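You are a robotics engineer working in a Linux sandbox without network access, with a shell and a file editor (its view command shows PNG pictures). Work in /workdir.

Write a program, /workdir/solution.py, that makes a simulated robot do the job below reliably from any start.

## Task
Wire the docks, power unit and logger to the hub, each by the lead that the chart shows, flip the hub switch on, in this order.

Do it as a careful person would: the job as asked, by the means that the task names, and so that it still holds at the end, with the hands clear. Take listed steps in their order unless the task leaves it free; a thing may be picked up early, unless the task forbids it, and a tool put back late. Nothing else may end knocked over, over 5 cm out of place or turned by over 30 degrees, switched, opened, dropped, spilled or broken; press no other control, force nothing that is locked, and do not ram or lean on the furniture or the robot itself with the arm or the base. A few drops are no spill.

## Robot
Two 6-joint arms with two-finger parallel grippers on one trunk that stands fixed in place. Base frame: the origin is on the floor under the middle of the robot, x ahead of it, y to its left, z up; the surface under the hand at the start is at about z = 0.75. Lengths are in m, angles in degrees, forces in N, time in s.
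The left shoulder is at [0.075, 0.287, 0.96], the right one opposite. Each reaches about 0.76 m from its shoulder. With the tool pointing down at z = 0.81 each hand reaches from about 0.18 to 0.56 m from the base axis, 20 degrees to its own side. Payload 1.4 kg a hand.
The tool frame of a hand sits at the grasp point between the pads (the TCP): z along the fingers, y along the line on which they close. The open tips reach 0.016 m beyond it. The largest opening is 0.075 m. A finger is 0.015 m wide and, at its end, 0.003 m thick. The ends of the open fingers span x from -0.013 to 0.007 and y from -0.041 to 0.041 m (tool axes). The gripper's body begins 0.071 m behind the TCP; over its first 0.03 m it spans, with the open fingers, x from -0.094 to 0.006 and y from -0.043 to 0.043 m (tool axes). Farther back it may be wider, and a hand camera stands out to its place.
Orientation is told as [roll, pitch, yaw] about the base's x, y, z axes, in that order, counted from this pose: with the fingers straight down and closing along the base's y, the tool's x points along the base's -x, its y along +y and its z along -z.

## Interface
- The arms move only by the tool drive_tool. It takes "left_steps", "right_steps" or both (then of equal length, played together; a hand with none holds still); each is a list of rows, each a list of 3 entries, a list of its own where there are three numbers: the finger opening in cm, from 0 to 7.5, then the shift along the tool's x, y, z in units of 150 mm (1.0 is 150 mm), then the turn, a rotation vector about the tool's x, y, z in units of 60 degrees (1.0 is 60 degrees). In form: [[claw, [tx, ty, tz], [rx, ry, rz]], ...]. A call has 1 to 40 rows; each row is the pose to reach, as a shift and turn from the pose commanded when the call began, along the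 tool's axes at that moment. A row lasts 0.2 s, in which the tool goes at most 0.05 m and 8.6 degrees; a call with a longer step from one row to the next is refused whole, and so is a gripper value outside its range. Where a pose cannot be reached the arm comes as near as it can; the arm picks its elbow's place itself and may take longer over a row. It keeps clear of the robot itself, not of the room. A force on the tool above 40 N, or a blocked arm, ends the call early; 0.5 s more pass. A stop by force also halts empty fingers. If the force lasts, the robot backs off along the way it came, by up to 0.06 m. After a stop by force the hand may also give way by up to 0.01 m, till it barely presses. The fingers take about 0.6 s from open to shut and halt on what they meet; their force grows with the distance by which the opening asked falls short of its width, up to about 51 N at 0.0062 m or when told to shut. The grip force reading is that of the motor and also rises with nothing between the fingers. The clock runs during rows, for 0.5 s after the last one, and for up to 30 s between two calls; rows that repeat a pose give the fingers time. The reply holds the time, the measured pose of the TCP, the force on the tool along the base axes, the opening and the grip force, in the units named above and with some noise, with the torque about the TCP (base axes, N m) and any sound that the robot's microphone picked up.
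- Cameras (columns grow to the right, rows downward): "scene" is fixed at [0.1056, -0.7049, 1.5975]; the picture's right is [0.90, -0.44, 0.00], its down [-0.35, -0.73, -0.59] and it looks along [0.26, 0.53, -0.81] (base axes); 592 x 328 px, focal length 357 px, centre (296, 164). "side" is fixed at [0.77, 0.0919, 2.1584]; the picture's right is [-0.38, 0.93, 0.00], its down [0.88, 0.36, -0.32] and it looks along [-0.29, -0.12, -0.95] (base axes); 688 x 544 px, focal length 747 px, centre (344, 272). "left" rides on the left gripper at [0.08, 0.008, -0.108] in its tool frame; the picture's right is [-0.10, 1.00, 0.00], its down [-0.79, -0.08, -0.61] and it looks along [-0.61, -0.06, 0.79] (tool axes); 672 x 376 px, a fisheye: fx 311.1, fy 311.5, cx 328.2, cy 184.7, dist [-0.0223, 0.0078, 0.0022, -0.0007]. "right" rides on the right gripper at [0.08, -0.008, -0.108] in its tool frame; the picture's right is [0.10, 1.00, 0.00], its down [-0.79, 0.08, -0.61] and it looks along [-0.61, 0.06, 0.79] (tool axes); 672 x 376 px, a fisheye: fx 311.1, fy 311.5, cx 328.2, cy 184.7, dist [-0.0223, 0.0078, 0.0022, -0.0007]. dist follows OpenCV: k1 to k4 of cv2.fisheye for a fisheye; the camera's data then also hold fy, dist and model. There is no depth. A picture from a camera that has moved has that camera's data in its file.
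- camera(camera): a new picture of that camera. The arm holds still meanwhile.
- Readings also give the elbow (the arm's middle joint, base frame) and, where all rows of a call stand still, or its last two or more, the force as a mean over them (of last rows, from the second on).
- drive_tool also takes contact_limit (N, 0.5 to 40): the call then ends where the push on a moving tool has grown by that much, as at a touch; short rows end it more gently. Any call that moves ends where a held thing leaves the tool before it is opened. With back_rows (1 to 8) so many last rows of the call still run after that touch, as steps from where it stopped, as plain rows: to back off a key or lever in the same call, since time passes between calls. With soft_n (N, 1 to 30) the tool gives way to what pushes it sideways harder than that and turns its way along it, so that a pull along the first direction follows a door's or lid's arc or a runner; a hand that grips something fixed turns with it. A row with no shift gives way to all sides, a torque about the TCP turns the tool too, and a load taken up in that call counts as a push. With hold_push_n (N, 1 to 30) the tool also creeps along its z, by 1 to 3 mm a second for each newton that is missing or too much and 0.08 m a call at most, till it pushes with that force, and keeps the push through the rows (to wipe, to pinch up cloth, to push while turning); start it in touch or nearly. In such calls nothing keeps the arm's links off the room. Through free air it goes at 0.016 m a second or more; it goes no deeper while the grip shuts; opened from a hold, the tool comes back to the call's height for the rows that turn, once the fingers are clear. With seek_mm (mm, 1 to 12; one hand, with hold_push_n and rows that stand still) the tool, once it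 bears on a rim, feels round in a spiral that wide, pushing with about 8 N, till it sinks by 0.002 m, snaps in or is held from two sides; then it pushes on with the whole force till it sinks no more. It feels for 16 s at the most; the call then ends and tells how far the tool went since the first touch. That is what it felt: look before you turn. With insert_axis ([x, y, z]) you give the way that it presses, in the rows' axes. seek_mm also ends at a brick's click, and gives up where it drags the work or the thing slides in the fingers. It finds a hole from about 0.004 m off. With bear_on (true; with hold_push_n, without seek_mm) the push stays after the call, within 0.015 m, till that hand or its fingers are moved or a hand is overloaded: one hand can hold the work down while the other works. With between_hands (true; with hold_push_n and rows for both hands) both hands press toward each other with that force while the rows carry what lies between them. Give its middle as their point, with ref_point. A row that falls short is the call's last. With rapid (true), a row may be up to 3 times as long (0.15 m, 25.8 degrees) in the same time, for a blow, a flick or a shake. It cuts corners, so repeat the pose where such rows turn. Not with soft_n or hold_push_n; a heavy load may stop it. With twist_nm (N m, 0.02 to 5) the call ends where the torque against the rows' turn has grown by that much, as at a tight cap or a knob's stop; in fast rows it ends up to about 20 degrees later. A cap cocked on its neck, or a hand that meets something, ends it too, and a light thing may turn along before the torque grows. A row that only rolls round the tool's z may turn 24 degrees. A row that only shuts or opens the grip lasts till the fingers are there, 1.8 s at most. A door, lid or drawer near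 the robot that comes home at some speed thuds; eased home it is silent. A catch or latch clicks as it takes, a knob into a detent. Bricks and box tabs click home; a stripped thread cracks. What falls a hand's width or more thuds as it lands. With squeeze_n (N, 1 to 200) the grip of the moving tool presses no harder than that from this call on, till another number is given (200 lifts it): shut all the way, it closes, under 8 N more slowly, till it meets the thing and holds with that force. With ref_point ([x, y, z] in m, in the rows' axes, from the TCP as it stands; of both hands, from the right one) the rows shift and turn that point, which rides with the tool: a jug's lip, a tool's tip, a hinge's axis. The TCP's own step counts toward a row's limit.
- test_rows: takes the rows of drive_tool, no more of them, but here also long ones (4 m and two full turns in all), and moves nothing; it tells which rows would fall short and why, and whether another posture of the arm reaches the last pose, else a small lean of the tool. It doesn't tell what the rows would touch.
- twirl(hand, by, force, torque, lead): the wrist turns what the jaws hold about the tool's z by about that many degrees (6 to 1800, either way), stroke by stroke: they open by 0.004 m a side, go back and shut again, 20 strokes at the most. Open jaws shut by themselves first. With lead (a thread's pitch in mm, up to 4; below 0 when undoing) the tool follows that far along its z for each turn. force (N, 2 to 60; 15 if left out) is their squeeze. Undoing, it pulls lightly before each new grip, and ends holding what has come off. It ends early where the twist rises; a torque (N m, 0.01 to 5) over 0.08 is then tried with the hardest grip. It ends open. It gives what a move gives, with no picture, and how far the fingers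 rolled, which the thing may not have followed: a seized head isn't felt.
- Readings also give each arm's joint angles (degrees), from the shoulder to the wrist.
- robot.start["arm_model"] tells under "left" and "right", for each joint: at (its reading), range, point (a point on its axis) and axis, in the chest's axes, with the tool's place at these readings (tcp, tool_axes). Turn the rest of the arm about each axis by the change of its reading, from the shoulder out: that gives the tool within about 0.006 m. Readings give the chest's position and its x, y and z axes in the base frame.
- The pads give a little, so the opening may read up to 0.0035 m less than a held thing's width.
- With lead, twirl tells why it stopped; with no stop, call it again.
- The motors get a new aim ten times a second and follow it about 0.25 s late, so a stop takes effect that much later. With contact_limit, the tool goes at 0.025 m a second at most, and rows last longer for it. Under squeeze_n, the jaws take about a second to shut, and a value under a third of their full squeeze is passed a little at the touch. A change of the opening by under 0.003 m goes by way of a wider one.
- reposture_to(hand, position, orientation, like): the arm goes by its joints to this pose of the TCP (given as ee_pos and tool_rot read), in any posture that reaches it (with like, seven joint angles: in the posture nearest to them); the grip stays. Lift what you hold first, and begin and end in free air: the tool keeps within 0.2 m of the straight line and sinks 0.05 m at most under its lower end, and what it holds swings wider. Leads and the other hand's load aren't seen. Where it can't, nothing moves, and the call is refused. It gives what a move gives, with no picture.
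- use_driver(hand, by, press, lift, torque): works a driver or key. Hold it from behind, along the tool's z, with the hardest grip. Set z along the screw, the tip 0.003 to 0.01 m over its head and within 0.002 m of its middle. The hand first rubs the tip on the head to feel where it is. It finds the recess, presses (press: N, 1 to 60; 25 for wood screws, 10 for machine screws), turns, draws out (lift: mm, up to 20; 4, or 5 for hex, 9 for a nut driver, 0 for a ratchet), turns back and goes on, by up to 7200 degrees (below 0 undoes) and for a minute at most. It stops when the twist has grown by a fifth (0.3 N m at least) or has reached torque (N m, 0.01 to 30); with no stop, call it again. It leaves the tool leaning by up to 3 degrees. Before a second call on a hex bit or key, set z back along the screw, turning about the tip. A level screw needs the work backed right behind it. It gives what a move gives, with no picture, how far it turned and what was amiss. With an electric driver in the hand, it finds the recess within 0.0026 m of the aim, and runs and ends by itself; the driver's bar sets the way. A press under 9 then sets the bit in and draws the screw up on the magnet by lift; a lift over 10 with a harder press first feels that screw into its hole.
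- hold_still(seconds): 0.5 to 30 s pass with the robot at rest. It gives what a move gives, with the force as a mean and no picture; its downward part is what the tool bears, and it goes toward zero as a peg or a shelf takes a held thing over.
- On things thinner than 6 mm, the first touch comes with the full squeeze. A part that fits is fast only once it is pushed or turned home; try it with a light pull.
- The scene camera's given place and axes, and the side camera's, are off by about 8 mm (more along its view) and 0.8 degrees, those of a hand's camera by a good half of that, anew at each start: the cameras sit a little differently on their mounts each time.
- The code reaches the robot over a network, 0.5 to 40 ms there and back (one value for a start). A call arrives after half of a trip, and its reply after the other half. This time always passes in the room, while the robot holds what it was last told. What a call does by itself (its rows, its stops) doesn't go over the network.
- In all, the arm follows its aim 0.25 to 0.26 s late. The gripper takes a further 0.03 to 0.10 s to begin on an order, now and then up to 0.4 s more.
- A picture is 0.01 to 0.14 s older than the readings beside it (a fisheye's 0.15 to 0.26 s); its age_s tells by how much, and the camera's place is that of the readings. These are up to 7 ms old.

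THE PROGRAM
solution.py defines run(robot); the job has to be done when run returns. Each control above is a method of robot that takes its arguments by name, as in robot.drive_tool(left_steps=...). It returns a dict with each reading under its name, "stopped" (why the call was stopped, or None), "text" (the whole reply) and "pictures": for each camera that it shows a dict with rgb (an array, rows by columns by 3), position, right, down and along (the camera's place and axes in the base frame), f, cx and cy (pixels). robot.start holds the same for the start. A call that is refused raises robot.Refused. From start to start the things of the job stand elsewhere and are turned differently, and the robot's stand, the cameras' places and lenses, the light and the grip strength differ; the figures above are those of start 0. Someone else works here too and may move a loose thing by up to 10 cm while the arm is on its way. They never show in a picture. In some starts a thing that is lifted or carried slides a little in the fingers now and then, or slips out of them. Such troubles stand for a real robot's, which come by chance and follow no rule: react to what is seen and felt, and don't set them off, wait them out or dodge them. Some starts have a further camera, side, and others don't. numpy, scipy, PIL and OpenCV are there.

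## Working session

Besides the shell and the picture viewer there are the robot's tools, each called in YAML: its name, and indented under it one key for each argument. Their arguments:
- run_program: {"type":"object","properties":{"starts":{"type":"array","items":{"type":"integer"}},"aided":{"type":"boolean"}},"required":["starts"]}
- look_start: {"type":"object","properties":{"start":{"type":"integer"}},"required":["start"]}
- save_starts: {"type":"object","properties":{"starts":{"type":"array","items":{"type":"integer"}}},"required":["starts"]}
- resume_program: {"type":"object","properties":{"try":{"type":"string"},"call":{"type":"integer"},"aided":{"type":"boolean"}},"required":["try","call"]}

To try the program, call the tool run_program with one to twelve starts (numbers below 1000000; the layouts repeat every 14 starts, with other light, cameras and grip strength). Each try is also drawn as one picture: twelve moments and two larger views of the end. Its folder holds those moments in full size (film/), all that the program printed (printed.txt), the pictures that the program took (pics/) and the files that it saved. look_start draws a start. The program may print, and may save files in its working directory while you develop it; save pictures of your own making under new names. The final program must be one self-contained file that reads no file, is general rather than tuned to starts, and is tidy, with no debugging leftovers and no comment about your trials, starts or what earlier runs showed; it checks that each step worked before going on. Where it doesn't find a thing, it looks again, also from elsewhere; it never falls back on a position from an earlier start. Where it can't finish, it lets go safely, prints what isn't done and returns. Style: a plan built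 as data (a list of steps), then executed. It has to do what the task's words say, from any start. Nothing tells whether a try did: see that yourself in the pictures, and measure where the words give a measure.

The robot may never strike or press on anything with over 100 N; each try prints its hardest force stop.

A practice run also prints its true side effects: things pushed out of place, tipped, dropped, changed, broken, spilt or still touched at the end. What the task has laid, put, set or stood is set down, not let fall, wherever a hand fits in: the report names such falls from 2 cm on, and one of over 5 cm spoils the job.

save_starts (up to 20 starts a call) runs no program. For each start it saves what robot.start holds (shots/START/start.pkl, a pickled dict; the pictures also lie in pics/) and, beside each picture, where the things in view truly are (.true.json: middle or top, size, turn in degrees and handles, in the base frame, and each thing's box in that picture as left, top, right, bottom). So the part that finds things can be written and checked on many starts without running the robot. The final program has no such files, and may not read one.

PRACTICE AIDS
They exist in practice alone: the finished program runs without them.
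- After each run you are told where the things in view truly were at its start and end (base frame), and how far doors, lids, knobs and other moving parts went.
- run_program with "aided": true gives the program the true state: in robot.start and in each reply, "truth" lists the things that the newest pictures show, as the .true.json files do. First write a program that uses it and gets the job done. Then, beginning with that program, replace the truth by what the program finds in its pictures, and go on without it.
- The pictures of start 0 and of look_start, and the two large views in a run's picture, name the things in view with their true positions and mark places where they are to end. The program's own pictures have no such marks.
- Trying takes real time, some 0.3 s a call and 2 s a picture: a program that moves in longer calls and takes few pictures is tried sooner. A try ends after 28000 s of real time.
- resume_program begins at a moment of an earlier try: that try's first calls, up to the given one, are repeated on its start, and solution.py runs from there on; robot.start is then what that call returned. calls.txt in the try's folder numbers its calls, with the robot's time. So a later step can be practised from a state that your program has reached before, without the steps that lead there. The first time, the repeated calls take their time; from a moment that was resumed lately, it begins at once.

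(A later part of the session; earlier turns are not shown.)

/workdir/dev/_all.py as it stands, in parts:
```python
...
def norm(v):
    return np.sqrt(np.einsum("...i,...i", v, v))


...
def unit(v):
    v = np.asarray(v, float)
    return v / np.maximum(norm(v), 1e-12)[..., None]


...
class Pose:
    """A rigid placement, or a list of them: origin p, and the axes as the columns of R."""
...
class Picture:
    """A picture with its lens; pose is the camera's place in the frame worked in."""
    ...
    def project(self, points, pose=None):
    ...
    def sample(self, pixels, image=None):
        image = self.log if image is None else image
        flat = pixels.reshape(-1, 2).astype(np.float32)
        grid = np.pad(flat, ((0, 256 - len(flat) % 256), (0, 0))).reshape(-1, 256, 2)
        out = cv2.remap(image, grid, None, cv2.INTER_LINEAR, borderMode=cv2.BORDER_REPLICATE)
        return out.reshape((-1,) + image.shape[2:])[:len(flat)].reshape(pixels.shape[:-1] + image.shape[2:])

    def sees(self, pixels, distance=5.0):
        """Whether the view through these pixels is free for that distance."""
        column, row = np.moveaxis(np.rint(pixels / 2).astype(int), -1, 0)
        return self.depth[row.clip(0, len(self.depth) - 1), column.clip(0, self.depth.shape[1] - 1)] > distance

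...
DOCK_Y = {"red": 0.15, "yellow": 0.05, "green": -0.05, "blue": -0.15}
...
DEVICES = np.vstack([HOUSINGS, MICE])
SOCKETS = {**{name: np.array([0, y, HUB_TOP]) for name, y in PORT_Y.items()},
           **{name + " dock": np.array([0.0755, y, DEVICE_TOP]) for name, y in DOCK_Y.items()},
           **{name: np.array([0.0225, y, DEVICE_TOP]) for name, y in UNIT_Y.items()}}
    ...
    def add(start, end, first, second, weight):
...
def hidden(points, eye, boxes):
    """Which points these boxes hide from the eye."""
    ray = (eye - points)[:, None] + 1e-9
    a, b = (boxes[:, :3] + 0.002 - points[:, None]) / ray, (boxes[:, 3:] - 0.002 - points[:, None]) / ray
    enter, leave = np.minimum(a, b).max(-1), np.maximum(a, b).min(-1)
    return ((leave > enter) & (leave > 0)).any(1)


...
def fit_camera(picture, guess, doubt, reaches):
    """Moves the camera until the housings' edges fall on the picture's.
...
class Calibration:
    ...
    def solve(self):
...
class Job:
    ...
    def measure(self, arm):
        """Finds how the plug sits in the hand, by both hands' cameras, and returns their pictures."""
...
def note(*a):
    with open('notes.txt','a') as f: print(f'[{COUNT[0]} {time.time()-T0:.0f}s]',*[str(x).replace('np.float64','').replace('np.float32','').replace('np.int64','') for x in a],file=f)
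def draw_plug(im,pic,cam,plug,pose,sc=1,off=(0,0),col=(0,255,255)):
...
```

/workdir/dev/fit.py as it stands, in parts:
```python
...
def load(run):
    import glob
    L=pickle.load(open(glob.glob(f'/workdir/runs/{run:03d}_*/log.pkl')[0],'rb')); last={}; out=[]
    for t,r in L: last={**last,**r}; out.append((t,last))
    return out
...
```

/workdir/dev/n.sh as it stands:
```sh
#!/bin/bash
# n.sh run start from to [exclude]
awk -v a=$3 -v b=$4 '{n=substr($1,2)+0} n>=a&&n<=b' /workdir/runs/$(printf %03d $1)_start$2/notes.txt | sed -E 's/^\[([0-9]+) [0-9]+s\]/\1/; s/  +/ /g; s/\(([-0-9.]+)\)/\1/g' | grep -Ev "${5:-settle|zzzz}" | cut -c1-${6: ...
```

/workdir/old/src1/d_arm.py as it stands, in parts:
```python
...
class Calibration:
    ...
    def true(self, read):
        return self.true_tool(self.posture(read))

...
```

```bash
cd /workdir/dev; cat so.py pk.py pp.py ds.py wv.py; ./n.sh 30 15 1280 1360 'settle|travel' 200
```

```text
# so.py run socket start:n ... : crops about the socket, with the modelled socket and housings
from lib import *
ims=[]
S=SOCKETS[sys.argv[2].replace('_',' ')]; plug=USB_B
for a in sys.argv[3:]:
    s,n=a.split(':')
    for f in sorted(glob.glob(f'/workdir/runs/{int(sys.argv[1]):03d}_start{s}/show/{int(n):04d}_*.pkl')):
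        views,name,pose,guess=pickle.load(open(f,'rb')); plug=PLUGS[name]
        for data,cam,depth,behind,args in views:
            pic=Picture(data); pic.pose=Pose(*cam); half=44; sc=5
            c=np.rint(pic.project(S+0.006*Z)).astype(int); off=c-half
            im=cv2.warpAffine(pic.rgb[...,::-1],np.float32([[sc,0,(-off[0]+.5)*sc-.5],[0,sc,(-off[1]+.5)*sc-.5]]),(2*half*sc,)*2,flags=cv2.INTER_CUBIC)
            im=np.clip(255*(im/np.percentile(im,99))**0.8,0,255).astype(np.uint8)
            w,t=plug.edges[48:,0,0].max(),plug.edges[48:,0,1].max()
            for p in S+np.array([[x*w,y*t,0] for x in(1,-1) for y in (1,-1)]):
                cv2.circle(im,tuple(np.rint((pic.project(p)-off+.5)*sc-.5).astype(int).tolist()),2,(0,255,0),-1)
            P=Pose(*args[2])@Pose(*pose)
            for p in P@np.array([[x*w,y*t,plug.tip[2]] for x in(1,-1) for y in (1,-1)]):
                cv2.circle(im,tuple(np.rint((pic.project(p)-off+.5)*sc-.5).astype(int).tolist()),2,(255,0,255),-1)
            for e in EDGES:
                q=(pic.project(np.array([e[:3]-e[3:6],e[:3]+e[3:6]])+BEVEL*unit(e[6:9]+e[9:12]))-off+.5)*sc-.5
                if np.abs(q).max()<2000: cv2.line(im,*[tuple(np.rint(p).astype(int).tolist()) for p in q],(0,200,255),1)
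            cv2.putText(im,a,(2,14),0,0.5,(0,255,255),1); ims.append(im)
while len(ims)%4: ims.append(0*ims[0])
cv2.imwrite('/workdir/view/a.png',np.vstack([np.hstack(ims[k:k+4]) for k in range(0,len(ims),4)]))
import sys,glob,cv2,numpy as np,os
# pk.py run start:n start:n ... : show images by call number
ims=[]
for a in sys.argv[2:]:
    s,n=a.split(':')
    for f in sorted(glob.glob(f'/workdir/runs/{int(sys.argv[1]):03d}_start{s}/show/{int(n):04d}_*.png')):
        im=cv2.imread(f); im=np.clip(255*(im/255.)**0.75,0,255).astype(np.uint8); cv2.putText(im,a,(2,212),0,0.45,(0,255,255),1); ims.append(im)
W=1760; rows=[[]]
for im in ims:
    if sum(i.shape[1] for i in rows[-1])+im.shape[1]>W: rows.append([])
    rows[-1].append(im)
cv2.imwrite('/workdir/view/a.png',np.vstack([cv2.copyMakeBorder(np.hstack(r),0,2,0,W-sum(i.shape[1] for i in r),0) for r in rows]))
# pp.py run start:lo-hi ... : hand pictures in these ranges
import sys,glob,cv2,numpy as np,pickle
ims=[]
for a in sys.argv[2:]:
    s,rg=a.split(':'); lo,hi=(map(int,rg.split('-')) if '-' in rg else (int(rg),)*2)
    with open(f'/workdir/runs/{int(sys.argv[1]):03d}_start{s}/log.pkl','rb') as f:
        while True:
            try: n,name,arg,r=pickle.load(f)
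            except EOFError: break
            if n>hi: break
            if name=='camera' and lo<=n and arg['camera']!='scene':
                im=r['pictures'][arg['camera']]['rgb'][...,::-1]; im=np.clip(255*(im/255.)**0.7,0,255).astype(np.uint8); im=np.ascontiguousarray(im[:,40:632]); cv2.putText(im,f"{s}:{n} {arg['camera']}",(2,14),0,0.5,(0,255,255),1); ims.append(im)
while len(ims)%3: ims.append(0*ims[0])
cv2.imwrite('/workdir/view/a.png',np.vstack([np.hstack(ims[k:k+3]) for k in range(0,len(ims),3)]))
# groups of white measurements that belong to one grip
from lib import *
groups=[]
for d in sorted(glob.glob('/workdir/runs/0[23][0789]_start*')):
    if not os.path.exists(d+'/notes.txt') or int(d.split('/')[-1][:3])<27: continue
    cur=None
    for l in open(d+'/notes.txt'):
        m=re.match(r'\[(\d+) (\d+)s\] (.*)',l)
        if not m: continue
        n,t,x=m.groups()
        if x.startswith(('gap','taken','unplug')): cur=[]; groups.append(cur)
        if x.startswith('measure') and cur is not None:
            f=glob.glob(f'{d}/show/{int(n):04d}_*_measure.pkl')
            if f and pickle.load(open(f[0],'rb'))[1]=='USB-B': cur.append((f[0],float(x.split()[2])/1000))
groups=[g for g in groups if g]
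pickle.dump(groups,open('white.pkl','wb'))
print(len(groups),sum(map(len,groups)))
print([(g[0][0].split('/')[3][1:].replace('_start',':')+':'+g[0][0].split('/')[-1][:4],len(g)) for g in groups])
from lib import *
def name(f): return f.split('/')[3][1:].replace('_start',':')+':'+f.split('/')[-1][:4]
def crop(v,plug,poses,half=55,sc=2):
    im=crop_plug(v.picture,v.camera,plug,poses[0],half,sc,raw=True)
    im=np.clip(255*(im/np.percentile(im,99))**0.8,0,255).astype(np.uint8)
    c=np.rint(v.picture.project(poses[0]@MIDDLE,v.camera)).astype(int).clip(-50,750); out=im.copy()
    for p,col in zip(poses,((255,0,255),(0,255,0),(0,255,255))): draw_plug(out,v.picture,v.camera,plug,p,sc,c-half,col)
    return cv2.addWeighted(im,.5,out,.5,0)
def pair(f,views,plug,poses,text=''):
    im=np.hstack([crop(v,plug,poses) for v in views]); cv2.putText(im,name(f)+' '+text,(2,12),0,0.45,(0,255,255),1); return im
if __name__=='__main__':
    groups=[g for g in pickle.load(open('white.pkl','rb')) if '/030_' in g[0][0]]
    ims=[]
    for g in groups[int(sys.argv[1]):int(sys.argv[2])]:
        views,plug,pose,guess=load_show(g[0][0]); ims.append(pair(g[0][0],views,plug,[pose]))
    sheet(ims,4)
1283 watch -4.0 twist 152
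1288 measure right 10.9 [ 3. -0. -0.1] [-0.2 -4.5 -1.2] slant 41.0 [33, 20, 19, 10] [[-0.19, 0.51], [-0.09, 0.55]] [(39, 0.46), (33, 0.73)] [0. 0. 0.] [-0.4 -0.3 -0.2]
1300 press [-1.8 -1.5 -2.7] False [-0.9, -0.5, 8.6]
1302 wiggle [-1.5 0.1 -2.1] False [-2.5, -0.1, 7.5]
1304 measure right 10.9 [ 0. -0. -0.2] [-0.1 0.2 -0.1] slant 41.0 [23, 10, 9, 7] [[-0.21, 0.49], [-0.04, 0.54]] [(35, 0.43), (33, 0.73)] [0. 0. 0.] [-0.4 -0.2 -0.1]
1310 measure right 10.9 [-1.9 -0.2 -0.7] [0.2 2.4 0.4] slant 43.0 [37, 26, 26, 9] [[-0.27, 0.53], [-0.08, 0.58]] [(38, 0.46), (32, 0.71)] [0. 0. 0.] [-0.3 -0.2 -0.1]
1320 press [-0.2 0.6 -1.1] False [-3.5, 0.1, 10.1]
1322 wiggle [-0.8 -0.3 -0.9] False [-2.3, 1.0, 8.2]
1324 measure right 10.9 [-0.8 0. 0.4] [0.3 2.2 0.2] slant 45.0 [28, 13, 13, 12] [[-0.23, 0.53], [-0.02, 0.52]] [(36, 0.43), (34, 0.74)] [0. 0. 0.] [-0.5 -0. -0.3]
1328 watch -2.5 twist 151
1333 measure right 10.9 [-1.3 0.2 -1.1] [-0.4 7. 0.1] slant 50.0 [38, 23, 23, 6] [[-0.29, 0.59], [-0.03, 0.51]] [(34, 0.48), (11, 0.58)] [0. 0. 0.] [0. 0. 0.]
1337 measure right 10.9 [ 0.1 -0. 0.5] [1. 3.5 0.1] slant 54.0 [37, 22, 23, 1] [[-0.23, 0.57], [-0.03, 0.43]] [(40, 0.52), (11, 0.58)] [-0.3 -0. 0.5] [0. 0. 0.]
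1349 press [ 0.6 -0.6 0.6] False [-5.1, 0.8, 11.5]
1351 wiggle [ 1.6 -0.1 0.7] False [-5.5, 0.1, 11.8]
1353 measure right 10.9 [-0.2 -0.1 0.5] [-0. -0.5 -0.3] slant 53.0 [29, 14, 14, 4] [[-0.24, 0.57], [-0.02, 0.45]] [(19, 0.44), (12, 0.67)] [0. 0. 0.] [0. 0. 0.]
1357 TROUBLE the white plug did not go into the socket logger
1360 plan right 0 14.5 start 0.5 seat 14.0 twist 162 162 5 0
```

View /workdir/start0/pics/000_side.png

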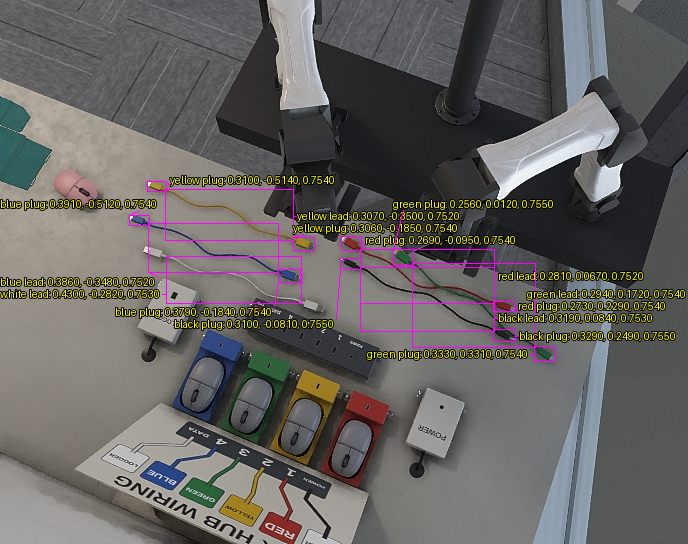

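```bash
cd /workdir/dev; python3 so.py 30 logger 15:1288 15:1324 15:1337 13:1600; ./n.sh 30 13 1560 1670 'settle|travel' 200 | head -20; cat /workdir/shots/0/pics/*side*.true.json | python3 -c "
import json,sys
d=json.load(sys.stdin)
for t in (d if isinstance(d,list) else d.get('things',d)): print(str(t)[:260])" | head -60
```

```text
1565 taken 11.1 [-0.8 0.3 -0.9]mm [-0. -0. 0.]deg
1570 measure right 11.1 [-1.1 0.2 0. ] [ 0.3 -4. 0.2] slant 31.0 [34, 21, 20, 9] [[-0.3, 0.57], [-0.02, 0.65]] [(84, 0.65), (0, 0.0)] [-0.2 0.1 0.1] [0. 0. 0.]
1570 plan right 0 2.4 start 1.2 seat 1.3 twist -106 37 0 0
1574 watch -5.7 twist 36
1579 measure right 11.1 [-0.1 -0.1 -0.2] [-1.2 7.4 1.1] slant 38.0 [20, 16, 16, -2] [[-0.3, 0.46], [-0.02, 0.55]] [(25, 0.66), (23, 0.61)] [-0.5 -0.3 0.4] [0. 0. 0.]
1583 measure right 11.1 [ 0.6 -0.1 -0.7] [ 0.5 1.1 -0.4] slant 40.0 [26, 19, 16, 6] [[-0.29, 0.44], [-0.08, 0.63]] [(36, 0.65), (21, 0.55)] [-0.1 -0.2 0.2] [0. 0. 0.]
1593 press [0. 0.4 0. ] False [-4.2, 0.6, 11.0]
1595 wiggle [ 4.9 -0.2 0.7] False [-2.0, 0.1, 11.1]
1597 measure right 11.1 [-0.2 0.2 0.4] [ 0.2 -1.3 -1.4] slant 38.0 [13, -5, -4, -8] [[-0.29, 0.46], [-0.01, 0.53]] [(35, 0.47), (21, 0.55)] [0. 0. 0.] [0. 0. 0.]
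1603 measure right 11.1 [-0.6 0.1 1. ] [ 0.1 -0.7 0.2] slant 39.0 [15, 9, 12, -5] [[-0.29, 0.43], [-0.48, 0.62]] [(40, 0.6), (23, 0.61)] [-0.5 0. 0.5] [0. 0. 0.]
1613 press [-0.8 0.1 0. ] False [-2.9, 0.9, 9.6]
1615 wiggle [ 6.9 -0.3 0.7] False [-1.6, -0.4, 11.5]
1617 measure right 11.1 [ 0. 0.1 -0. ] [ 0.6 -1. -1. ] slant 38.0 [11, -5, -5, -8] [[-0.29, 0.43], [-0.01, 0.55]] [(33, 0.45), (19, 0.5)] [0. 0. 0.] [0. 0. 0.]
1621 watch -3.7 twist 43
1626 measure right 11.1 [ 2.9 0.2 -0.6] [ 0.3 20.7 -1.9] slant 60.0 [15, 15, 9, -1] [[-0.22, 0.54], [-0.01, 0.43]] [(37, 0.7), (18, 0.53)] [ 0.3 -0.5 0.3] [0. 0. 0.]
1626 watch -2.4 twist 43
1631 measure right 11.1 [1. 0.4 0.9] [-1.7 14.2 -3. ] slant 53.0 [16, 3, 3, -10] [[-0.21, 0.53], [-0.24, 0.41]] [(52, 0.68), (27, 0.69)] [ 0.4 -0.4 0.3] [-0.2 -0.5 0.1]
1635 measure right 11.1 [ 0.6 -0.2 0. ] [ 0.5 -0.2 -0.6] slant 53.0 [4, -4, -4, -12] [[-0.22, 0.49], [-0.76, 0.4]] [(37, 0.51), (27, 0.69)] [-0.4 0.5 -0.4] [-0.1 -0.5 0.1]
1643 press [-0.1 0.7 -2.4] False [-2.6, -0.1, 8.7]
1645 wiggle [ 0.3 0.4 -2.3] False [-3.3, -0.3, 6.9]
{'name': 'red lead', 'centre': [0.281, 0.067, 0.752], 'corners': [[0.274, 0.21, 0.754], [0.274, 0.21, 0.754], [0.273, -0.075, 0.754], [0.273, -0.075, 0.754]], 'top_z': 0.754, 'box': [360, 249, 494, 303]}
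{'name': 'red plug', 'centre': [0.269, -0.095, 0.754], 'size': [0.016, 0.009, 0.044], 'yaw': 171.0, 'tilt': 90, 'foot_top_z': [0.75, 0.759], 'box': [341, 236, 361, 250]}
{'name': 'red plug', 'centre': [0.273, 0.229, 0.754], 'size': [0.013, 0.008, 0.042], 'yaw': 2.0, 'tilt': 90, 'foot_top_z': [0.75, 0.758], 'box': [493, 301, 514, 311]}
{'name': 'yellow lead', 'centre': [0.307, -0.35, 0.752], 'corners': [[0.307, -0.206, 0.754], [0.307, -0.206, 0.754], [0.309, -0.494, 0.754], [0.309, -0.494, 0.754]], 'top_z': 0.754, 'box': [165, 189, 293, 240]}
{'name': 'yellow plug', 'centre': [0.306, -0.185, 0.754], 'size': [0.016, 0.009, 0.044], 'yaw': 1.0, 'tilt': 90, 'foot_top_z': [0.75, 0.759], 'box': [293, 237, 314, 250]}
{'name': 'yellow plug', 'centre': [0.31, -0.514, 0.754], 'size': [0.013, 0.008, 0.042], 'yaw': -179.0, 'tilt': 90, 'foot_top_z': [0.75, 0.758], 'box': [147, 181, 166, 191]}
{'name': 'green lead', 'centre': [0.294, 0.172, 0.754], 'corners': [[0.328, 0.312, 0.754], [0.261, 0.032, 0.755], [0.261, 0.032, 0.755], [0.328, 0.312, 0.754]], 'top_z': 0.756, 'box': [412, 263, 535, 347]}
{'name': 'green plug', 'centre': [0.256, 0.012, 0.755], 'size': [0.016, 0.009, 0.044], 'yaw': 166.0, 'tilt': 89, 'foot_top_z': [0.75, 0.76], 'box': [393, 249, 413, 265]}
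{'name': 'green plug', 'centre': [0.333, 0.331, 0.754], 'size': [0.013, 0.008, 0.042], 'yaw': -14.0, 'tilt': 90, 'foot_top_z': [0.75, 0.758], 'box': [534, 346, 554, 361]}
{'name': 'blue lead', 'centre': [0.386, -0.348, 0.752], 'corners': [[0.38, -0.205, 0.754], [0.38, -0.205, 0.754], [0.39, -0.492, 0.754], [0.39, -0.492, 0.754]], 'top_z': 0.754, 'box': [148, 223, 278, 272]}
{'name': 'blue plug', 'centre': [0.379, -0.184, 0.754], 'size': [0.016, 0.009, 0.044], 'yaw': 2.0, 'tilt': 90, 'foot_top_z': [0.75, 0.759], 'box': [278, 269, 300, 282]}
{'name': 'blue plug', 'centre': [0.391, -0.512, 0.754], 'size': [0.013, 0.008, 0.042], 'yaw': -178.0, 'tilt': 90, 'foot_top_z': [0.75, 0.758], 'box': [129, 215, 149, 225]}
{'name': 'black lead', 'centre': [0.319, 0.084, 0.753], 'corners': [[0.328, 0.227, 0.755], [0.311, -0.06, 0.755], [0.311, -0.06, 0.755], [0.328, 0.227, 0.755]], 'top_z': 0.755, 'box': [360, 267, 494, 331]}
{'name': 'black plug', 'centre': [0.31, -0.081, 0.755], 'size': [0.011, 0.011, 0.045], 'yaw': 177.0, 'tilt': 90, 'foot_top_z': [0.75, 0.761], 'box': [340, 258, 360, 269]}
{'name': 'black plug', 'centre': [0.329, 0.249, 0.755], 'size': [0.011, 0.011, 0.045], 'yaw': -3.0, 'tilt': 90, 'foot_top_z': [0.75, 0.761], 'box': [493, 329, 515, 341]}
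{'name': 'white lead', 'centre': [0.43, -0.282, 0.753], 'corners': [[0.422, -0.138, 0.756], [0.422, -0.138, 0.756], [0.44, -0.426, 0.756], [0.44, -0.426, 0.756]], 'top_z': 0.756, 'box': [166, 256, 301, 303]}
```

View /workdir/view/a.png

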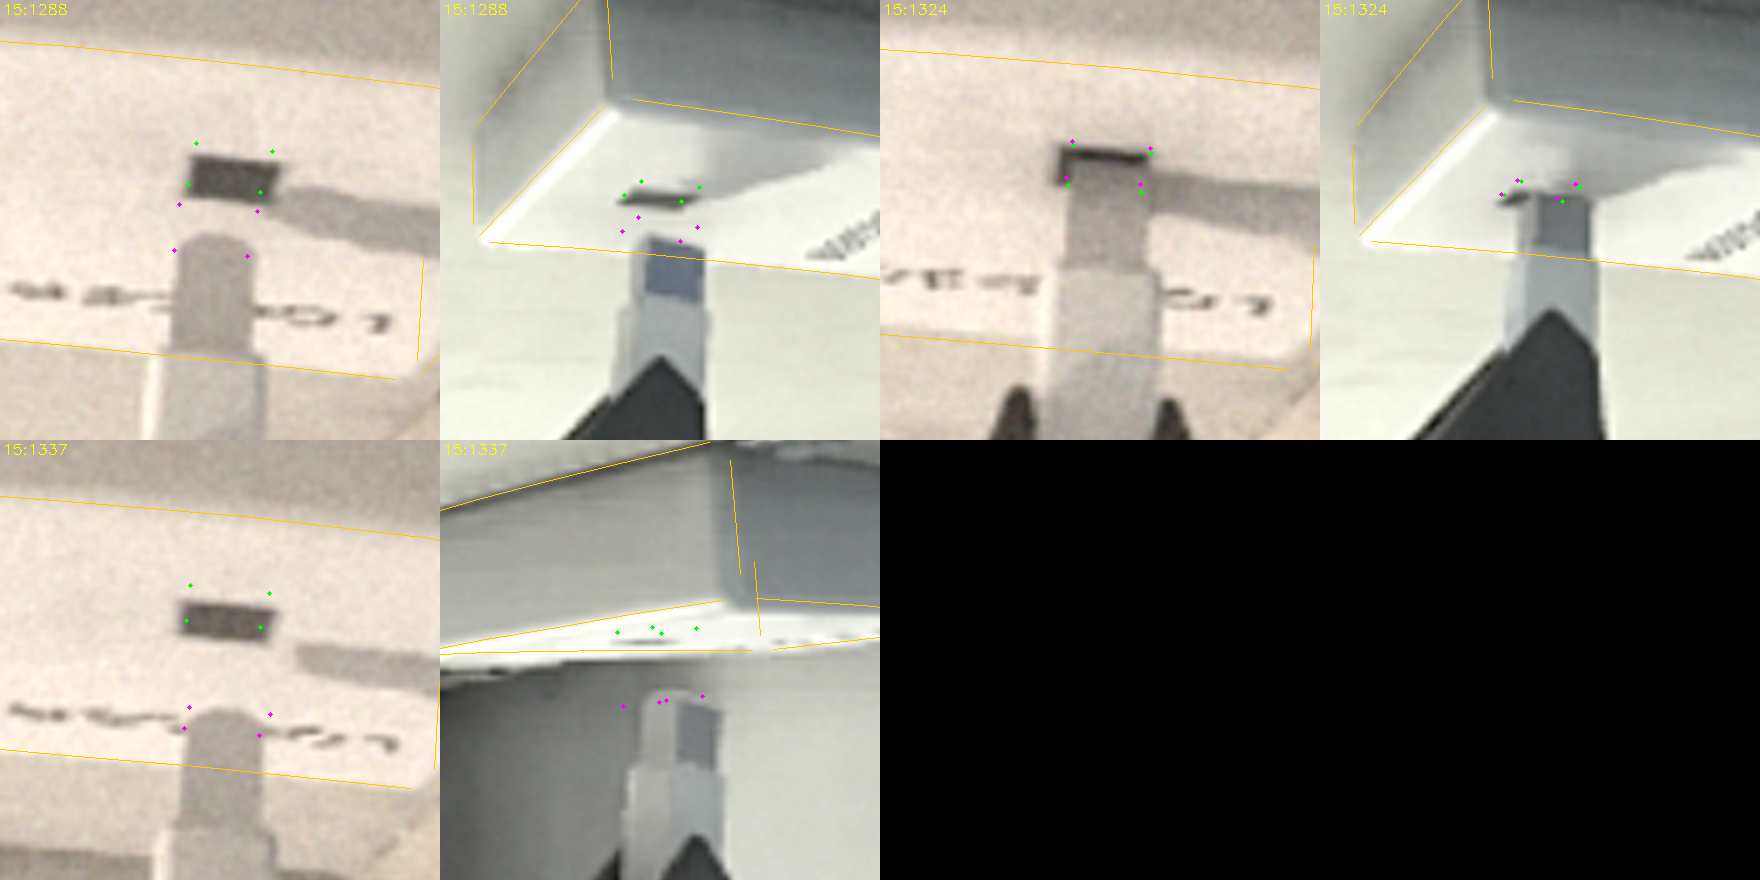

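```bash
cd /workdir/dev; cat > st1.py <<'E'
import glob,re,numpy as np,collections,sys
rows=collections.defaultdict(list)
for d in sorted(glob.glob('/workdir/runs/028_start*')+glob.glob('/workdir/runs/03*_start*')):
    col=None; ctx=None
    for l in open(d+'/notes.txt'):
        m=re.match(r'\[(\d+) (\d+)s\] (.*)',l)
        if not m: continue
        n,t,x=m.groups()
        if x.startswith('-----'): col=x.split()[1]
        if x.startswith('gap'): ctx='pick'
        elif x.startswith('taken'): ctx='taken'
        elif x.startswith('unplug'): ctx='unplug'
        elif x.startswith('lay out'): ctx='layout'
        elif x.startswith('wiggle'): ctx='pressed'
        elif x.startswith('measure'):
            v=[np.array(s.split(),float) for s in re.findall(r'\[([-0-9. e]+)\]',x)[:2]]
            k='col' if col not in('white','black') else col
            rows[k,ctx].append((np.linalg.norm(v[0]),np.linalg.norm(v[1]),d.split('/')[-1][1:].replace('_start',':')+':'+n,v[0],v[1])); ctx='again'
for k in sorted(rows,key=str):
    a=np.array([r[:2] for r in rows[k]])
    print(k,len(a),'mm',np.percentile(a[:,0],[50,80,95,100]).round(1),'deg',np.percentile(a[:,1],[50,80,95,100]).round(1))
    if k[0]=='col': print('     ',[(r[2],round(r[0],1),round(r[1])) for r in rows[k] if r[0]>3.5 or r[1]>12][:14])
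E
python3 st1.py | sed 's/np.float64//g'
```

```text
('black', 'again') 39 mm [0.6 1.5 1.9 3.9] deg [1.8 2.4 4.2 7.1]
('black', 'layout') 4 mm [6.  7.4 7.7 7.7] deg [3.1 4.7 5.7 6. ]
('black', 'pick') 12 mm [1.7 4.2 7.3 8.3] deg [2.4 3.3 8.3 8.5]
('black', 'pressed') 16 mm [0.6 1.  1.2 1.8] deg [1.  2.1 4.  4. ]
('black', 'taken') 11 mm [1.9 2.9 3.1 3.1] deg [3.6 6.  8.2 8.9]
('col', 'again') 306 mm [ 1.2  3.   9.7 28. ] deg [ 3.1  8.2 25.8 81.2]
      [('28:0:641', (4.5), 25), ('28:0:978', (28.0), 11), ('28:0:1042', (2.8), 23), ('28:0:1134', (2.6), 38), ('28:0:1155', (12.6), 81), ('28:0:1232', (6.6), 7), ('28:1:413', (3.7), 1), ('28:1:473', (5.5), 4), ('28:1:489', (5.2), 3), ('28:1:1025', (6.7), 3), ('28:1:1037', (2.6), 13), ('28:1:1043', (3.5), 25), ('28:1:1057', (1.1), 20), ('28:1:1075', (2.5), 20)]
('col', 'layout') 9 mm [1.2 1.6 2.9 3.6] deg [ 5.3  7.3 12.1 14.9]
      [('30:10:2221', (3.6), 8), ('30:14:1132', (0.5), 15)]
('col', 'pick') 145 mm [ 2.7  5.3 11.8 26.7] deg [ 2.9  6.9 33.6 61.9]
      [('28:0:175', (4.3), 8), ('28:0:327', (6.7), 4), ('28:0:453', (6.9), 4), ('28:0:727', (3.7), 7), ('28:0:821', (8.4), 9), ('28:1:154', (4.2), 4), ('28:1:276', (7.7), 4), ('28:1:329', (7.6), 12), ('28:1:543', (6.5), 6), ('28:1:710', (9.5), 3), ('28:1:901', (3.8), 12), ('28:1:997', (4.1), 2), ('28:1:1246', (6.5), 3), ('28:1:1371', (3.9), 23)]
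('col', 'pressed') 25 mm [ 0.9  1.2  2.1 12.3] deg [  3.7   5.9 131.  178.7]
      [('30:14:489', (1.0), 161), ('30:9:619', (12.3), 179)]
('col', 'taken') 140 mm [ 2.1  5.7 17.4 30.9] deg [ 2.9  8.2 78.4 84.5]
      [('28:0:197', (4.8), 2), ('28:0:351', (7.9), 5), ('28:0:632', (4.6), 27), ('28:0:969', (20.2), 81), ('28:0:1068', (19.1), 81), ('28:0:1223', (17.4), 85), ('28:1:178', (5.4), 6), ('28:1:734', (5.5), 4), ('28:1:1021', (7.0), 12), ('28:1:1267', (6.2), 2), ('28:1:1289', (7.0), 19), ('28:1:2182', (19.0), 73), ('28:1:2254', (23.4), 78), ('28:1:2326', (14.3), 82)]
('white', 'again') 130 mm [ 0.9  1.7  6.4 13.5] deg [ 3.3  6.9 18.2 89.5]
('white', 'layout') 11 mm [1.7 2.2 4.3 5.9] deg [ 2.2  2.9 28.9 54.2]
('white', 'pick') 18 mm [ 2.1  4.1 10.3 14.3] deg [ 3.4 12.4 28.3 30.5]
('white', 'pressed') 56 mm [0.7 1.2 1.8 2.3] deg [1.9 3.3 6.  8.4]
('white', 'taken') 33 mm [ 1.6  3.1  5.7 11.6] deg [ 2.3  7.5 17.3 30.6]
```

```bash
cd /workdir/dev; sed -i "s#glob.glob('/workdir/runs/028_start\*')+glob.glob('/workdir/runs/03\*_start\*')#glob.glob('/workdir/runs/%s_start*'%sys.argv[1])#" st1.py; python3 st1.py 030 | sed 's/np.float64//g'
```

```text
('black', 'again') 39 mm [0.6 1.5 1.9 3.9] deg [1.8 2.4 4.2 7.1]
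('black', 'layout') 4 mm [6.  7.4 7.7 7.7] deg [3.1 4.7 5.7 6. ]
('black', 'pick') 12 mm [1.7 4.2 7.3 8.3] deg [2.4 3.3 8.3 8.5]
('black', 'pressed') 16 mm [0.6 1.  1.2 1.8] deg [1.  2.1 4.  4. ]
('black', 'taken') 11 mm [1.9 2.9 3.1 3.1] deg [3.6 6.  8.2 8.9]
('col', 'again') 101 mm [ 0.9  1.5  2.6 11.5] deg [ 2.5  4.7 10.4 61.9]
      [('30:10:188', (6.9), 20), ('30:11:406', (4.7), 33), ('30:11:831', (11.5), 45), ('30:11:879', (7.5), 20), ('30:15:666', (10.4), 62)]
('col', 'layout') 9 mm [1.2 1.6 2.9 3.6] deg [ 5.3  7.3 12.1 14.9]
      [('30:10:2221', (3.6), 8), ('30:14:1132', (0.5), 15)]
('col', 'pick') 50 mm [1.8 2.7 4.9 6.1] deg [2.6 4.1 5.8 7.2]
      [('30:10:165', (5.6), 2), ('30:11:600', (6.1), 7), ('30:13:166', (4.7), 2), ('30:14:816', (5.0), 4), ('30:14:1479', (4.2), 4), ('30:15:306', (4.9), 3), ('30:9:678', (4.6), 4)]
('col', 'pressed') 25 mm [ 0.9  1.2  2.1 12.3] deg [  3.7   5.9 131.  178.7]
      [('30:14:489', (1.0), 161), ('30:9:619', (12.3), 179)]
('col', 'taken') 53 mm [ 1.5  2.6  5.5 13.3] deg [ 2.2  4.1  7.9 31. ]
      [('30:10:182', (13.3), 29), ('30:11:190', (3.6), 1), ('30:11:398', (8.6), 31), ('30:11:822', (3.5), 5), ('30:13:183', (6.8), 9), ('30:14:1385', (4.5), 2)]
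('white', 'again') 130 mm [ 0.9  1.7  6.4 13.5] deg [ 3.3  6.9 18.2 89.5]
('white', 'layout') 11 mm [1.7 2.2 4.3 5.9] deg [ 2.2  2.9 28.9 54.2]
('white', 'pick') 18 mm [ 2.1  4.1 10.3 14.3] deg [ 3.4 12.4 28.3 30.5]
('white', 'pressed') 56 mm [0.7 1.2 1.8 2.3] deg [1.9 3.3 6.  8.4]
('white', 'taken') 33 mm [ 1.6  3.1  5.7 11.6] deg [ 2.3  7.5 17.3 30.6]
```

```bash
cd /workdir/dev; python3 pk.py 30 10:165 10:182 10:188 11:398 11:406 11:822 11:831 11:879 15:666 14:489 9:619 11:600 13:183; for a in "10 160 200" "11 390 412" "11 820 836" "15 655 675"; do ./n.sh 30 $a 'settle|travel|handover|plan' 150; done
```

```text
165 measure right 6.8 [4.5 0.1 3.3] [ 1.1 1.4 -0.2] slant 91.0 [112, 104, 104, 75] [[0.23, 0.69], [0.91, 0.55]] [(41, 0.64), (0, 0.0)] [1.2 0.1 0.5] [
177 taken 6.8 [ 0.4 -0.2 0.3]mm [-0.1 -0.3 0. ]deg
182 measure left 6.8 [ 0. 0.2 13.3] [ -0.8 -29.1 0.7] slant 6.0 [151, 162, 164, 158] [[0.69, 0.67], [0.31, 0.62]] [(0, 0.0), (46, 0.71)] [0. 0. 0.] [0
188 measure left 6.8 [-0.1 -0.3 -6.9] [ 0.6 20.3 -0.9] slant 26.0 [208, 209, 209, 152] [[0.87, 0.66], [0.6, 0.73]] [(31, 0.89), (60, 0.86)] [ 0. -0.5 
198 taken 6.8 [ 0.3 -0.5 0.4]mm [-0.2 0.3 0.1]deg
393 taken 6.8 [-0.2 -0.3 1.6]mm [ 0.1 -0. 0.2]deg
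398 measure right 6.8 [ 3.4 -0.1 7.9] [ 0.2 -31. -0.3] slant 4.0 [128, 135, 135, 119] [[0.47, 0.74], [0.2, 0.62]] [(0, 0.0), (47, 0.73)] [0. 0. 0.] [-
406 measure right 6.8 [-1.5 0. -4.5] [-1.5 32.5 -0. ] slant 36.0 [95, 102, 101, 85] [[0.11, 0.71], [0.45, 0.49]] [(52, 0.71), (53, 0.87)] [ 0. -0.3 0.
406 TROUBLE the green plug has turned in the fingers
822 measure right 6.8 [ 1.7 -0.1 3.1] [-0.6 -5.3 -0.5] slant 30.0 [131, 120, 119, 83] [[0.79, 0.51], [0.44, 0.67]] [(48, 0.84), (0, 0.0)] [ 0.2 -0.3 0
826 watch -3.4 twist 44
831 measure right 6.8 [ -4.3 -0.1 -10.7] [ -0.4 -44.6 1.4] slant 15.0 [-1, -8, 4, -6] [[-0.44, 0.49], [0.14, 0.46]] [(52, 0.69), (14, 0.38)] [0.5 0.2 
831 watch -2.6 twist 44
836 measure right 6.8 [-0.4 -0. 1.1] [-0.4 -3.1 0.4] slant 27.0 [24, 12, 14, 1] [[-0.44, 0.56], [-0.26, 0.59]] [(51, 0.69), (51, 0.67)] [0.4 0.3 0. ] 
661 watch -5.5 twist -52
666 measure left 7.7 [ 2.1 0. 10.2] [-3.2 61.8 0.2] slant 124.0 [76, 68, 83, 68] [[-0.9, 0.47], [0.59, 0.5]] [(23, 0.51), (36, 0.63)] [0. 0. 0.] [-0. 
666 watch -4.7 twist -52
671 measure left 7.7 [-0.2 -0.1 1.1] [ 1.6 0.4 -2.1] slant 62.0 [98, 83, 84, 40] [[-0.77, 0.63], [0.69, 0.69]] [(23, 0.5), (33, 0.59)] [0. 0. 0.] [-0.
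```

View /workdir/view/a.png

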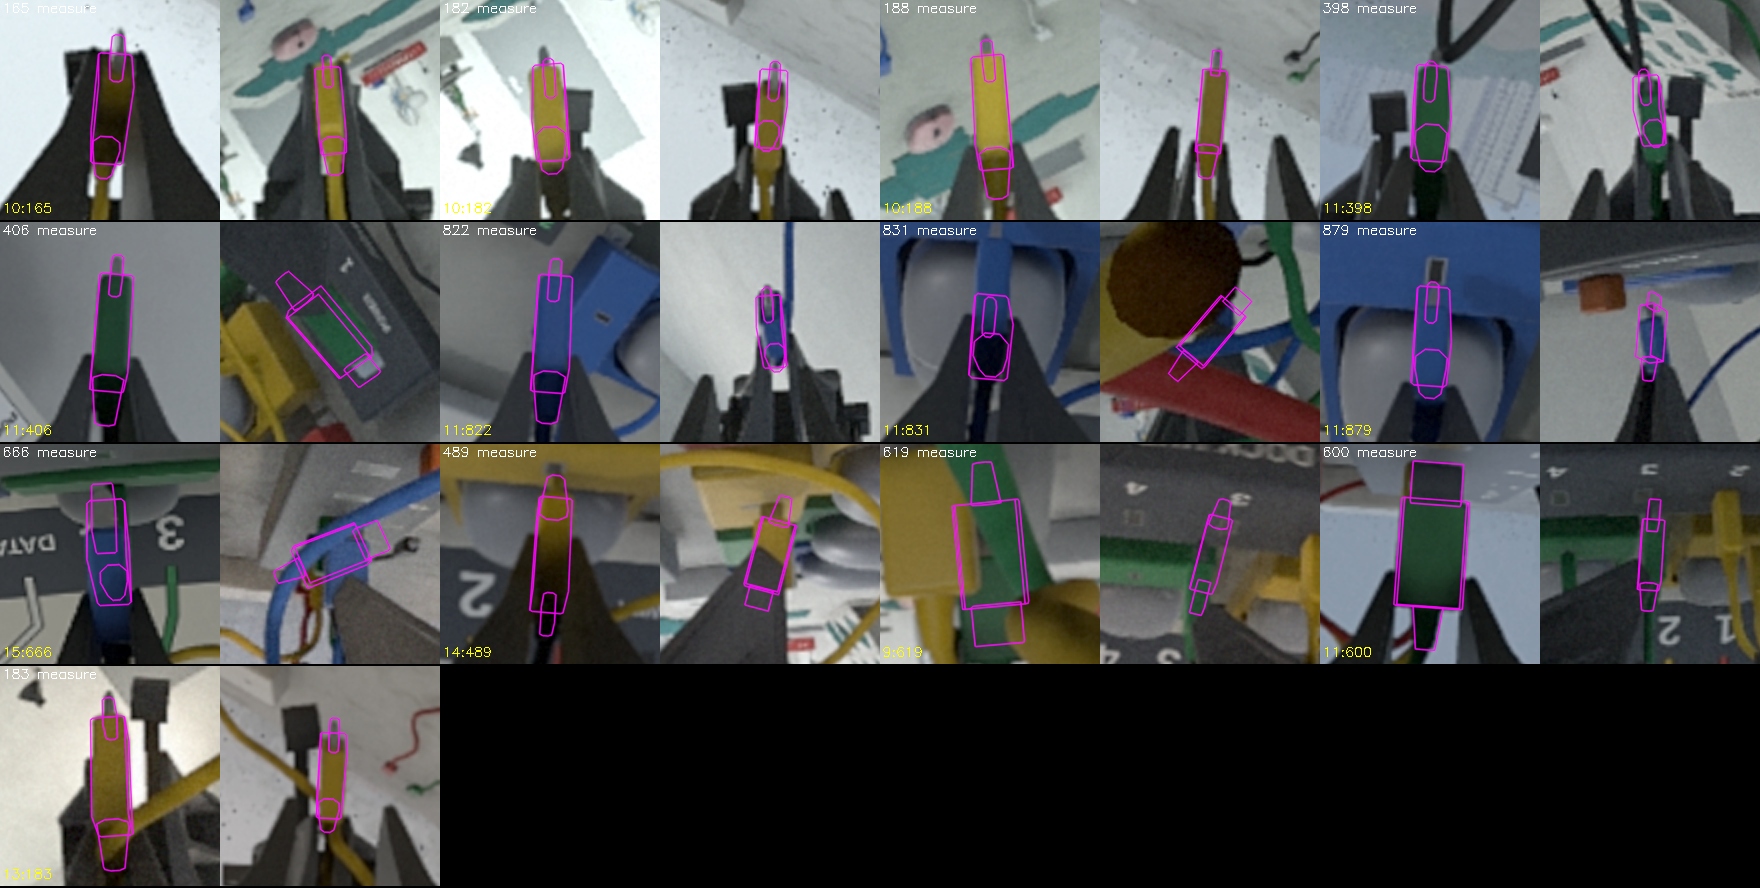

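```bash
cd /workdir/dev; cat t13.py; echo ------; cat t15.py; python3 ds.py | cut -c1-1500
```

```text
# wide search on white side views, with variants of the score
from wv import *
import multiprocessing as mp
USB_B2=Plug("USB-B", (0.0147, 0.012, 0.0008), (0.012, 0.008, 0.002), 0.012)
src=open('/workdir/src/d_plug.py').read()
i,j=src.index('    def evidence'),src.index('    def agreement')
import textwrap
exec(textwrap.dedent(src[i:j].replace('0.2 * blur','self.soft * blur').replace('0.3 * length','self.level * length')))
View.evidence,View.score=evidence,score
def wide(plug,views,guess,side,keep=5):
    pivot=guess@(np.clip((guess.inv()@PAD)[2],-0.022,-0.003)*Z)
    n=6000
    turn=about(Y,RANDOM.uniform(-60,60,n)); shift=RANDOM.normal(0,0.006,(n,3))*[1,0,1]
    poses=Pose(pivot+shift-turn@pivot,turn)@guess
    poses=poses[contact(plug,poses.inv())[1].mean(-1)>0.03]
    sc=sum(v.score(plug,poses,blur=2) for v in views); seeds=[]
    for k in np.argsort(-sc)[:300]:
        if all(norm(poses[k]@plug.corners-s@plug.corners).max()>0.005 for s in seeds): seeds.append(poses[k])
        if len(seeds)==keep: break
    loose=np.arange(3)!=side
    spread=np.concatenate([np.where(loose,0.0015,0.0004),np.where(loose,1.5,5)])
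    return sorted([fit_plug(plug,views,s,spread,rounds=10,count=150) for s in [guess]+seeds],key=lambda f:-f[1])
def job(a):
    f,gap=a; views,plug,pose,guess=load_show(f); plug=USB_B2
    sight=unit(pose@MIDDLE-views[1].camera.p)
    if abs(sight[1])<0.55: return None
    side=pinched(plug,pose,gap)[1]; out={}
    for key,soft,level,w in (('old',0.2,0.3,0.1),('soft',0.07,0.45,0.1),('soft2',0.1,0.4,0.2)):
        for v in views: v.soft,v.level,v.weight=soft,level,w
        fits=wide(plug,views,guess,side); best=fits[0]
        rival=max([s for p,s in fits if norm(p@plug.corners-best[0]@plug.corners).max()>0.004],default=-99)
        out[key]=((best[0].p,best[0].R),best[1],best[1]-rival)
    return f,(pose.p,pose.R),out
if __name__=='__main__':
    groups=pickle.load(open('white.pkl','rb'))
    todo=[m for g in groups for m in (g[:3]+g[3::4])]
    t=time.time()
    with mp.Pool(2) as p: res=[r for r in p.map(job,todo,4) if r]
    pickle.dump(res,open('t13.pkl','wb')); print(len(todo),len(res),time.time()-t)
------
from wv import *
ims=[]
for g in pickle.load(open('white.pkl','rb')):
    if '/030_' not in g[0][0]: continue
    for k,(f,gap) in enumerate(g[:3]):
        vs,_,pose,guess=pickle.load(open(f,'rb')); pose,guess=Pose(*pose),Pose(*guess)
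        d=norm(pose@USB_B.corners-guess@USB_B.corners).max()
        if d>0.005: ims.append(pair(f,load_show(f)[0],USB_B,[pose,guess],f'#{k} {pose.angle_to(guess):.0f}deg gap {gap*1000:.1f}'))
print(len(ims)); sheet(ims[:32],4)
101 302
[('28:0:0947', 1), ('28:0:0969', 2), ('28:0:1019', 2), ('28:0:1068', 1), ('28:0:1111', 3), ('28:0:1197', 1), ('28:0:1223', 2), ('28:1:2156', 1), ('28:1:2182', 1), ('28:1:2230', 1), ('28:1:2254', 1), ('28:1:2300', 1), ('28:1:2326', 1), ('28:1:2383', 1), ('28:1:2409', 1), ('28:2:2116', 1), ('28:2:2142', 1), ('28:2:2235', 2), ('28:2:2294', 4), ('28:2:2397', 1), ('28:4:1505', 1), ('28:4:1529', 1), ('28:4:1575', 3), ('28:4:1619', 1), ('28:4:1659', 1), ('28:4:1706', 1), ('28:6:1640', 1), ('28:6:1661', 1), ('28:6:1685', 1), ('28:6:1758', 2), ('28:6:1813', 2), ('28:6:1843', 2), ('28:6:1897', 1), ('28:6:1921', 1), ('28:7:1802', 2), ('28:7:1836', 1), ('28:7:1877', 1), ('28:7:1924', 1), ('28:7:1973', 1), ('30:10:3028', 1), ('30:10:3045', 2), ('30:10:3111', 1), ('30:10:3128', 2), ('30:10:3151', 14), ('30:10:3351', 2), ('30:10:3370', 1), ('30:10:3410', 1), ('30:10:3425', 2), ('30:10:3444', 5), ('30:11:1172', 1), ('30:11:1185', 2), ('30:11:1204', 35), ('30:11:1624', 1), ('30:11:1641', 2), ('30:11:1662', 7), ('30:11:1739', 2), ('30:11:1760', 16), ('30:11:2045', 1), ('30:11:2062', 3), ('30:11:2175', 1), ('30:11:2192', 2), ('30:11:2213', 2), ('30:11:2341', 2), ('30:11:2395', 2), ('30:11:2496', 1), ('30:11:2558', 1), ('30:11:2573', 22), ('30:11:3145', 1), ('30:11:3267', 1), ('30:11:3393', 1), ('30:11:3495', 1), ('30:13:1380', 1), ('30:13:1397', 2), ('30:13:1463', 1), ('30:13:1480', 2), ('30:13:1503', 3), ('30:13:1549', 2), ('30:13:1570', 13), ('30:13:1709', 1), ('30:13:1726', 2), ('30:13:1751'
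```

```bash
cd /workdir/dev; cat > m1.py <<'E'
from lib import *
import multiprocessing as mp
MOUTH={'logger':(0.0126,0.0086),'power unit':(0.006,0.006),**{c+' dock':(0.009,0.0034) for c in DOCK_Y}}
def find(pic,S,size,reach=5):
    g=np.array([[x,y,0] for x in np.linspace(-.42,.42,7) for y in np.linspace(-.38,.38,5)])*[*size,0]
    a=np.linspace(0,2*np.pi,40,endpoint=False); d=np.stack([np.cos(a),np.sin(a)],-1); d/=np.abs(d).max(1)[:,None]
    ring=np.column_stack([d*(np.array(size)/2+0.002),0*a])
    sh=np.stack(np.meshgrid(*[np.arange(-reach,reach+.01,.25)]*2),-1).reshape(-1,1,2)
    L=pic.log.mean(-1); pi,pr=pic.project(S+g),pic.project(S+ring)
    if not pic.sees(pr,norm(S-pic.pose.p)-0.015).all(): return None
    sc=pic.sample(pr+sh,L).mean(1)-pic.sample(pi+sh,L).mean(1)
    return sh[sc.argmax(),0],sc.max()
def job(f):
    out=[]
    for data,cam,depth,behind,args in pickle.load(open(f,'rb'))[0]:
        pic=Picture(data); pic.pose=Pose(*cam); pic.depth=depth.astype(np.float32)
        pose=pic.pose; agree,share,_=fit_camera(pic,pose,np.diag([1e-7]*3+[1e-6]*3),[2]) if 0 else (0,0,0); pic.pose=pose
        for name,size in MOUTH.items():
            S=SOCKETS[name]; v=S-pose.p
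            if norm(v)<0.3 and -unit(v)[2]>0.12 and unit(v)@pose.z>0.75 and not hidden(S[None]+0.001*Z,pose.p,DEVICES)[0]:
                r=find(pic,S,size)
                if r: out.append((name,f,r[0],r[1],(pic.project(S+1e-3*np.eye(3))-pic.project(S)).T,v))
    return out
if __name__=='__main__':
    fs=[f for f in sorted(glob.glob('/workdir/runs/030_*/show/*.pkl')+glob.glob('/workdir/runs/028_*/show/*measure.pkl')) if 'inspect' not in f or hash(f)%4==0]
    with mp.Pool(2) as p: res=sum(p.map(job,fs,20),[])
    pickle.dump(res,open('m1.pkl','wb'))
    for name in MOUTH:
        rs=[r for r in res if r[0]==name and np.abs(r[2]).max()<4.9]; c=np.array([r[3] for r in rs])
        thr=0.5 if 'dock' not in name else 0.2
        rs=[r for r in rs if r[3]>thr]
        A=np.array([r[4] for r in rs]); b=np.array([r[2] for r in rs]); x=np.zeros(3)
        for _ in range(20):
            e=b-A@x; w=1/(1+(norm(e)/0.8)**2); x=np.linalg.solve(np.einsum('n,nij,nik->jk',w,A,A),np.einsum('n,nij,ni->j',w,A,b))
        print(name,len(c),np.percentile(c,[10,30,50,70,90]).round(2),len(rs),'offset mm',x.round(2),'resid px',np.percentile(norm(e),[50,80]).round(2))
E
time python3 m1.py
```

```text
logger 235 [0.28 0.51 0.77 1.02 1.15] 168 offset mm [-0.99 -0.21  2.06] resid px [0.8  2.02]
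power unit 132 [0.16 0.34 0.55 0.73 0.9 ] 75 offset mm [-0.91  0.27  1.72] resid px [0.94 1.93]
red dock 209 [0.03 0.12 0.19 0.26 0.36] 95 offset mm [-0.73  0.56  0.84] resid px [1.24 2.52]
yellow dock 338 [0.08 0.18 0.25 0.35 0.51] 220 offset mm [-0.72  0.03  0.82] resid px [0.89 2.2 ]
green dock 327 [0.02 0.09 0.19 0.29 0.42] 160 offset mm [-0.16 -0.11  0.77] resid px [1.14 2.33]
blue dock 317 [0.06 0.15 0.19 0.24 0.35] 153 offset mm [-0.85 -0.53  1.17] resid px [2.07 3.69]
real	0m23.695s
user	0m42.876s
sys	0m2.622s
```

```bash
cd /workdir; python3 -c "
import json,glob
seen=set()
for f in sorted(glob.glob('shots/[0-3]/pics/*.true.json')):
    d=json.load(open(f))
    for t in (d if isinstance(d,list) else d.get('things',d)):
        if 'lead' in t['name'] or 'plug' in t['name']: continue
        k=(f.split('/')[1],t['name'],str(t.get('centre')))
        if k in seen or f.split('/')[1]!='0': continue
        seen.add(k); t.pop('box',0); print(str(t)[:230])
"; grep -l "socket" -r runs/030_start15/*.txt | head; ls runs/030_start15 | head -30
```

```text
runs/030_start15/notes.txt
calls.txt
film
film.png
glance
log.pkl
notes.txt
pics
printed.txt
show
solution.py
state_0_63.pkl
state_10_936.pkl
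state_11_1019.pkl
state_12_1571.pkl
state_1_185.pkl
state_2_277.pkl
state_3_323.pkl
state_4_419.pkl
state_5_496.pkl
state_6_610.pkl
state_7_700.pkl
state_8_800.pkl
state_9_858.pkl
```

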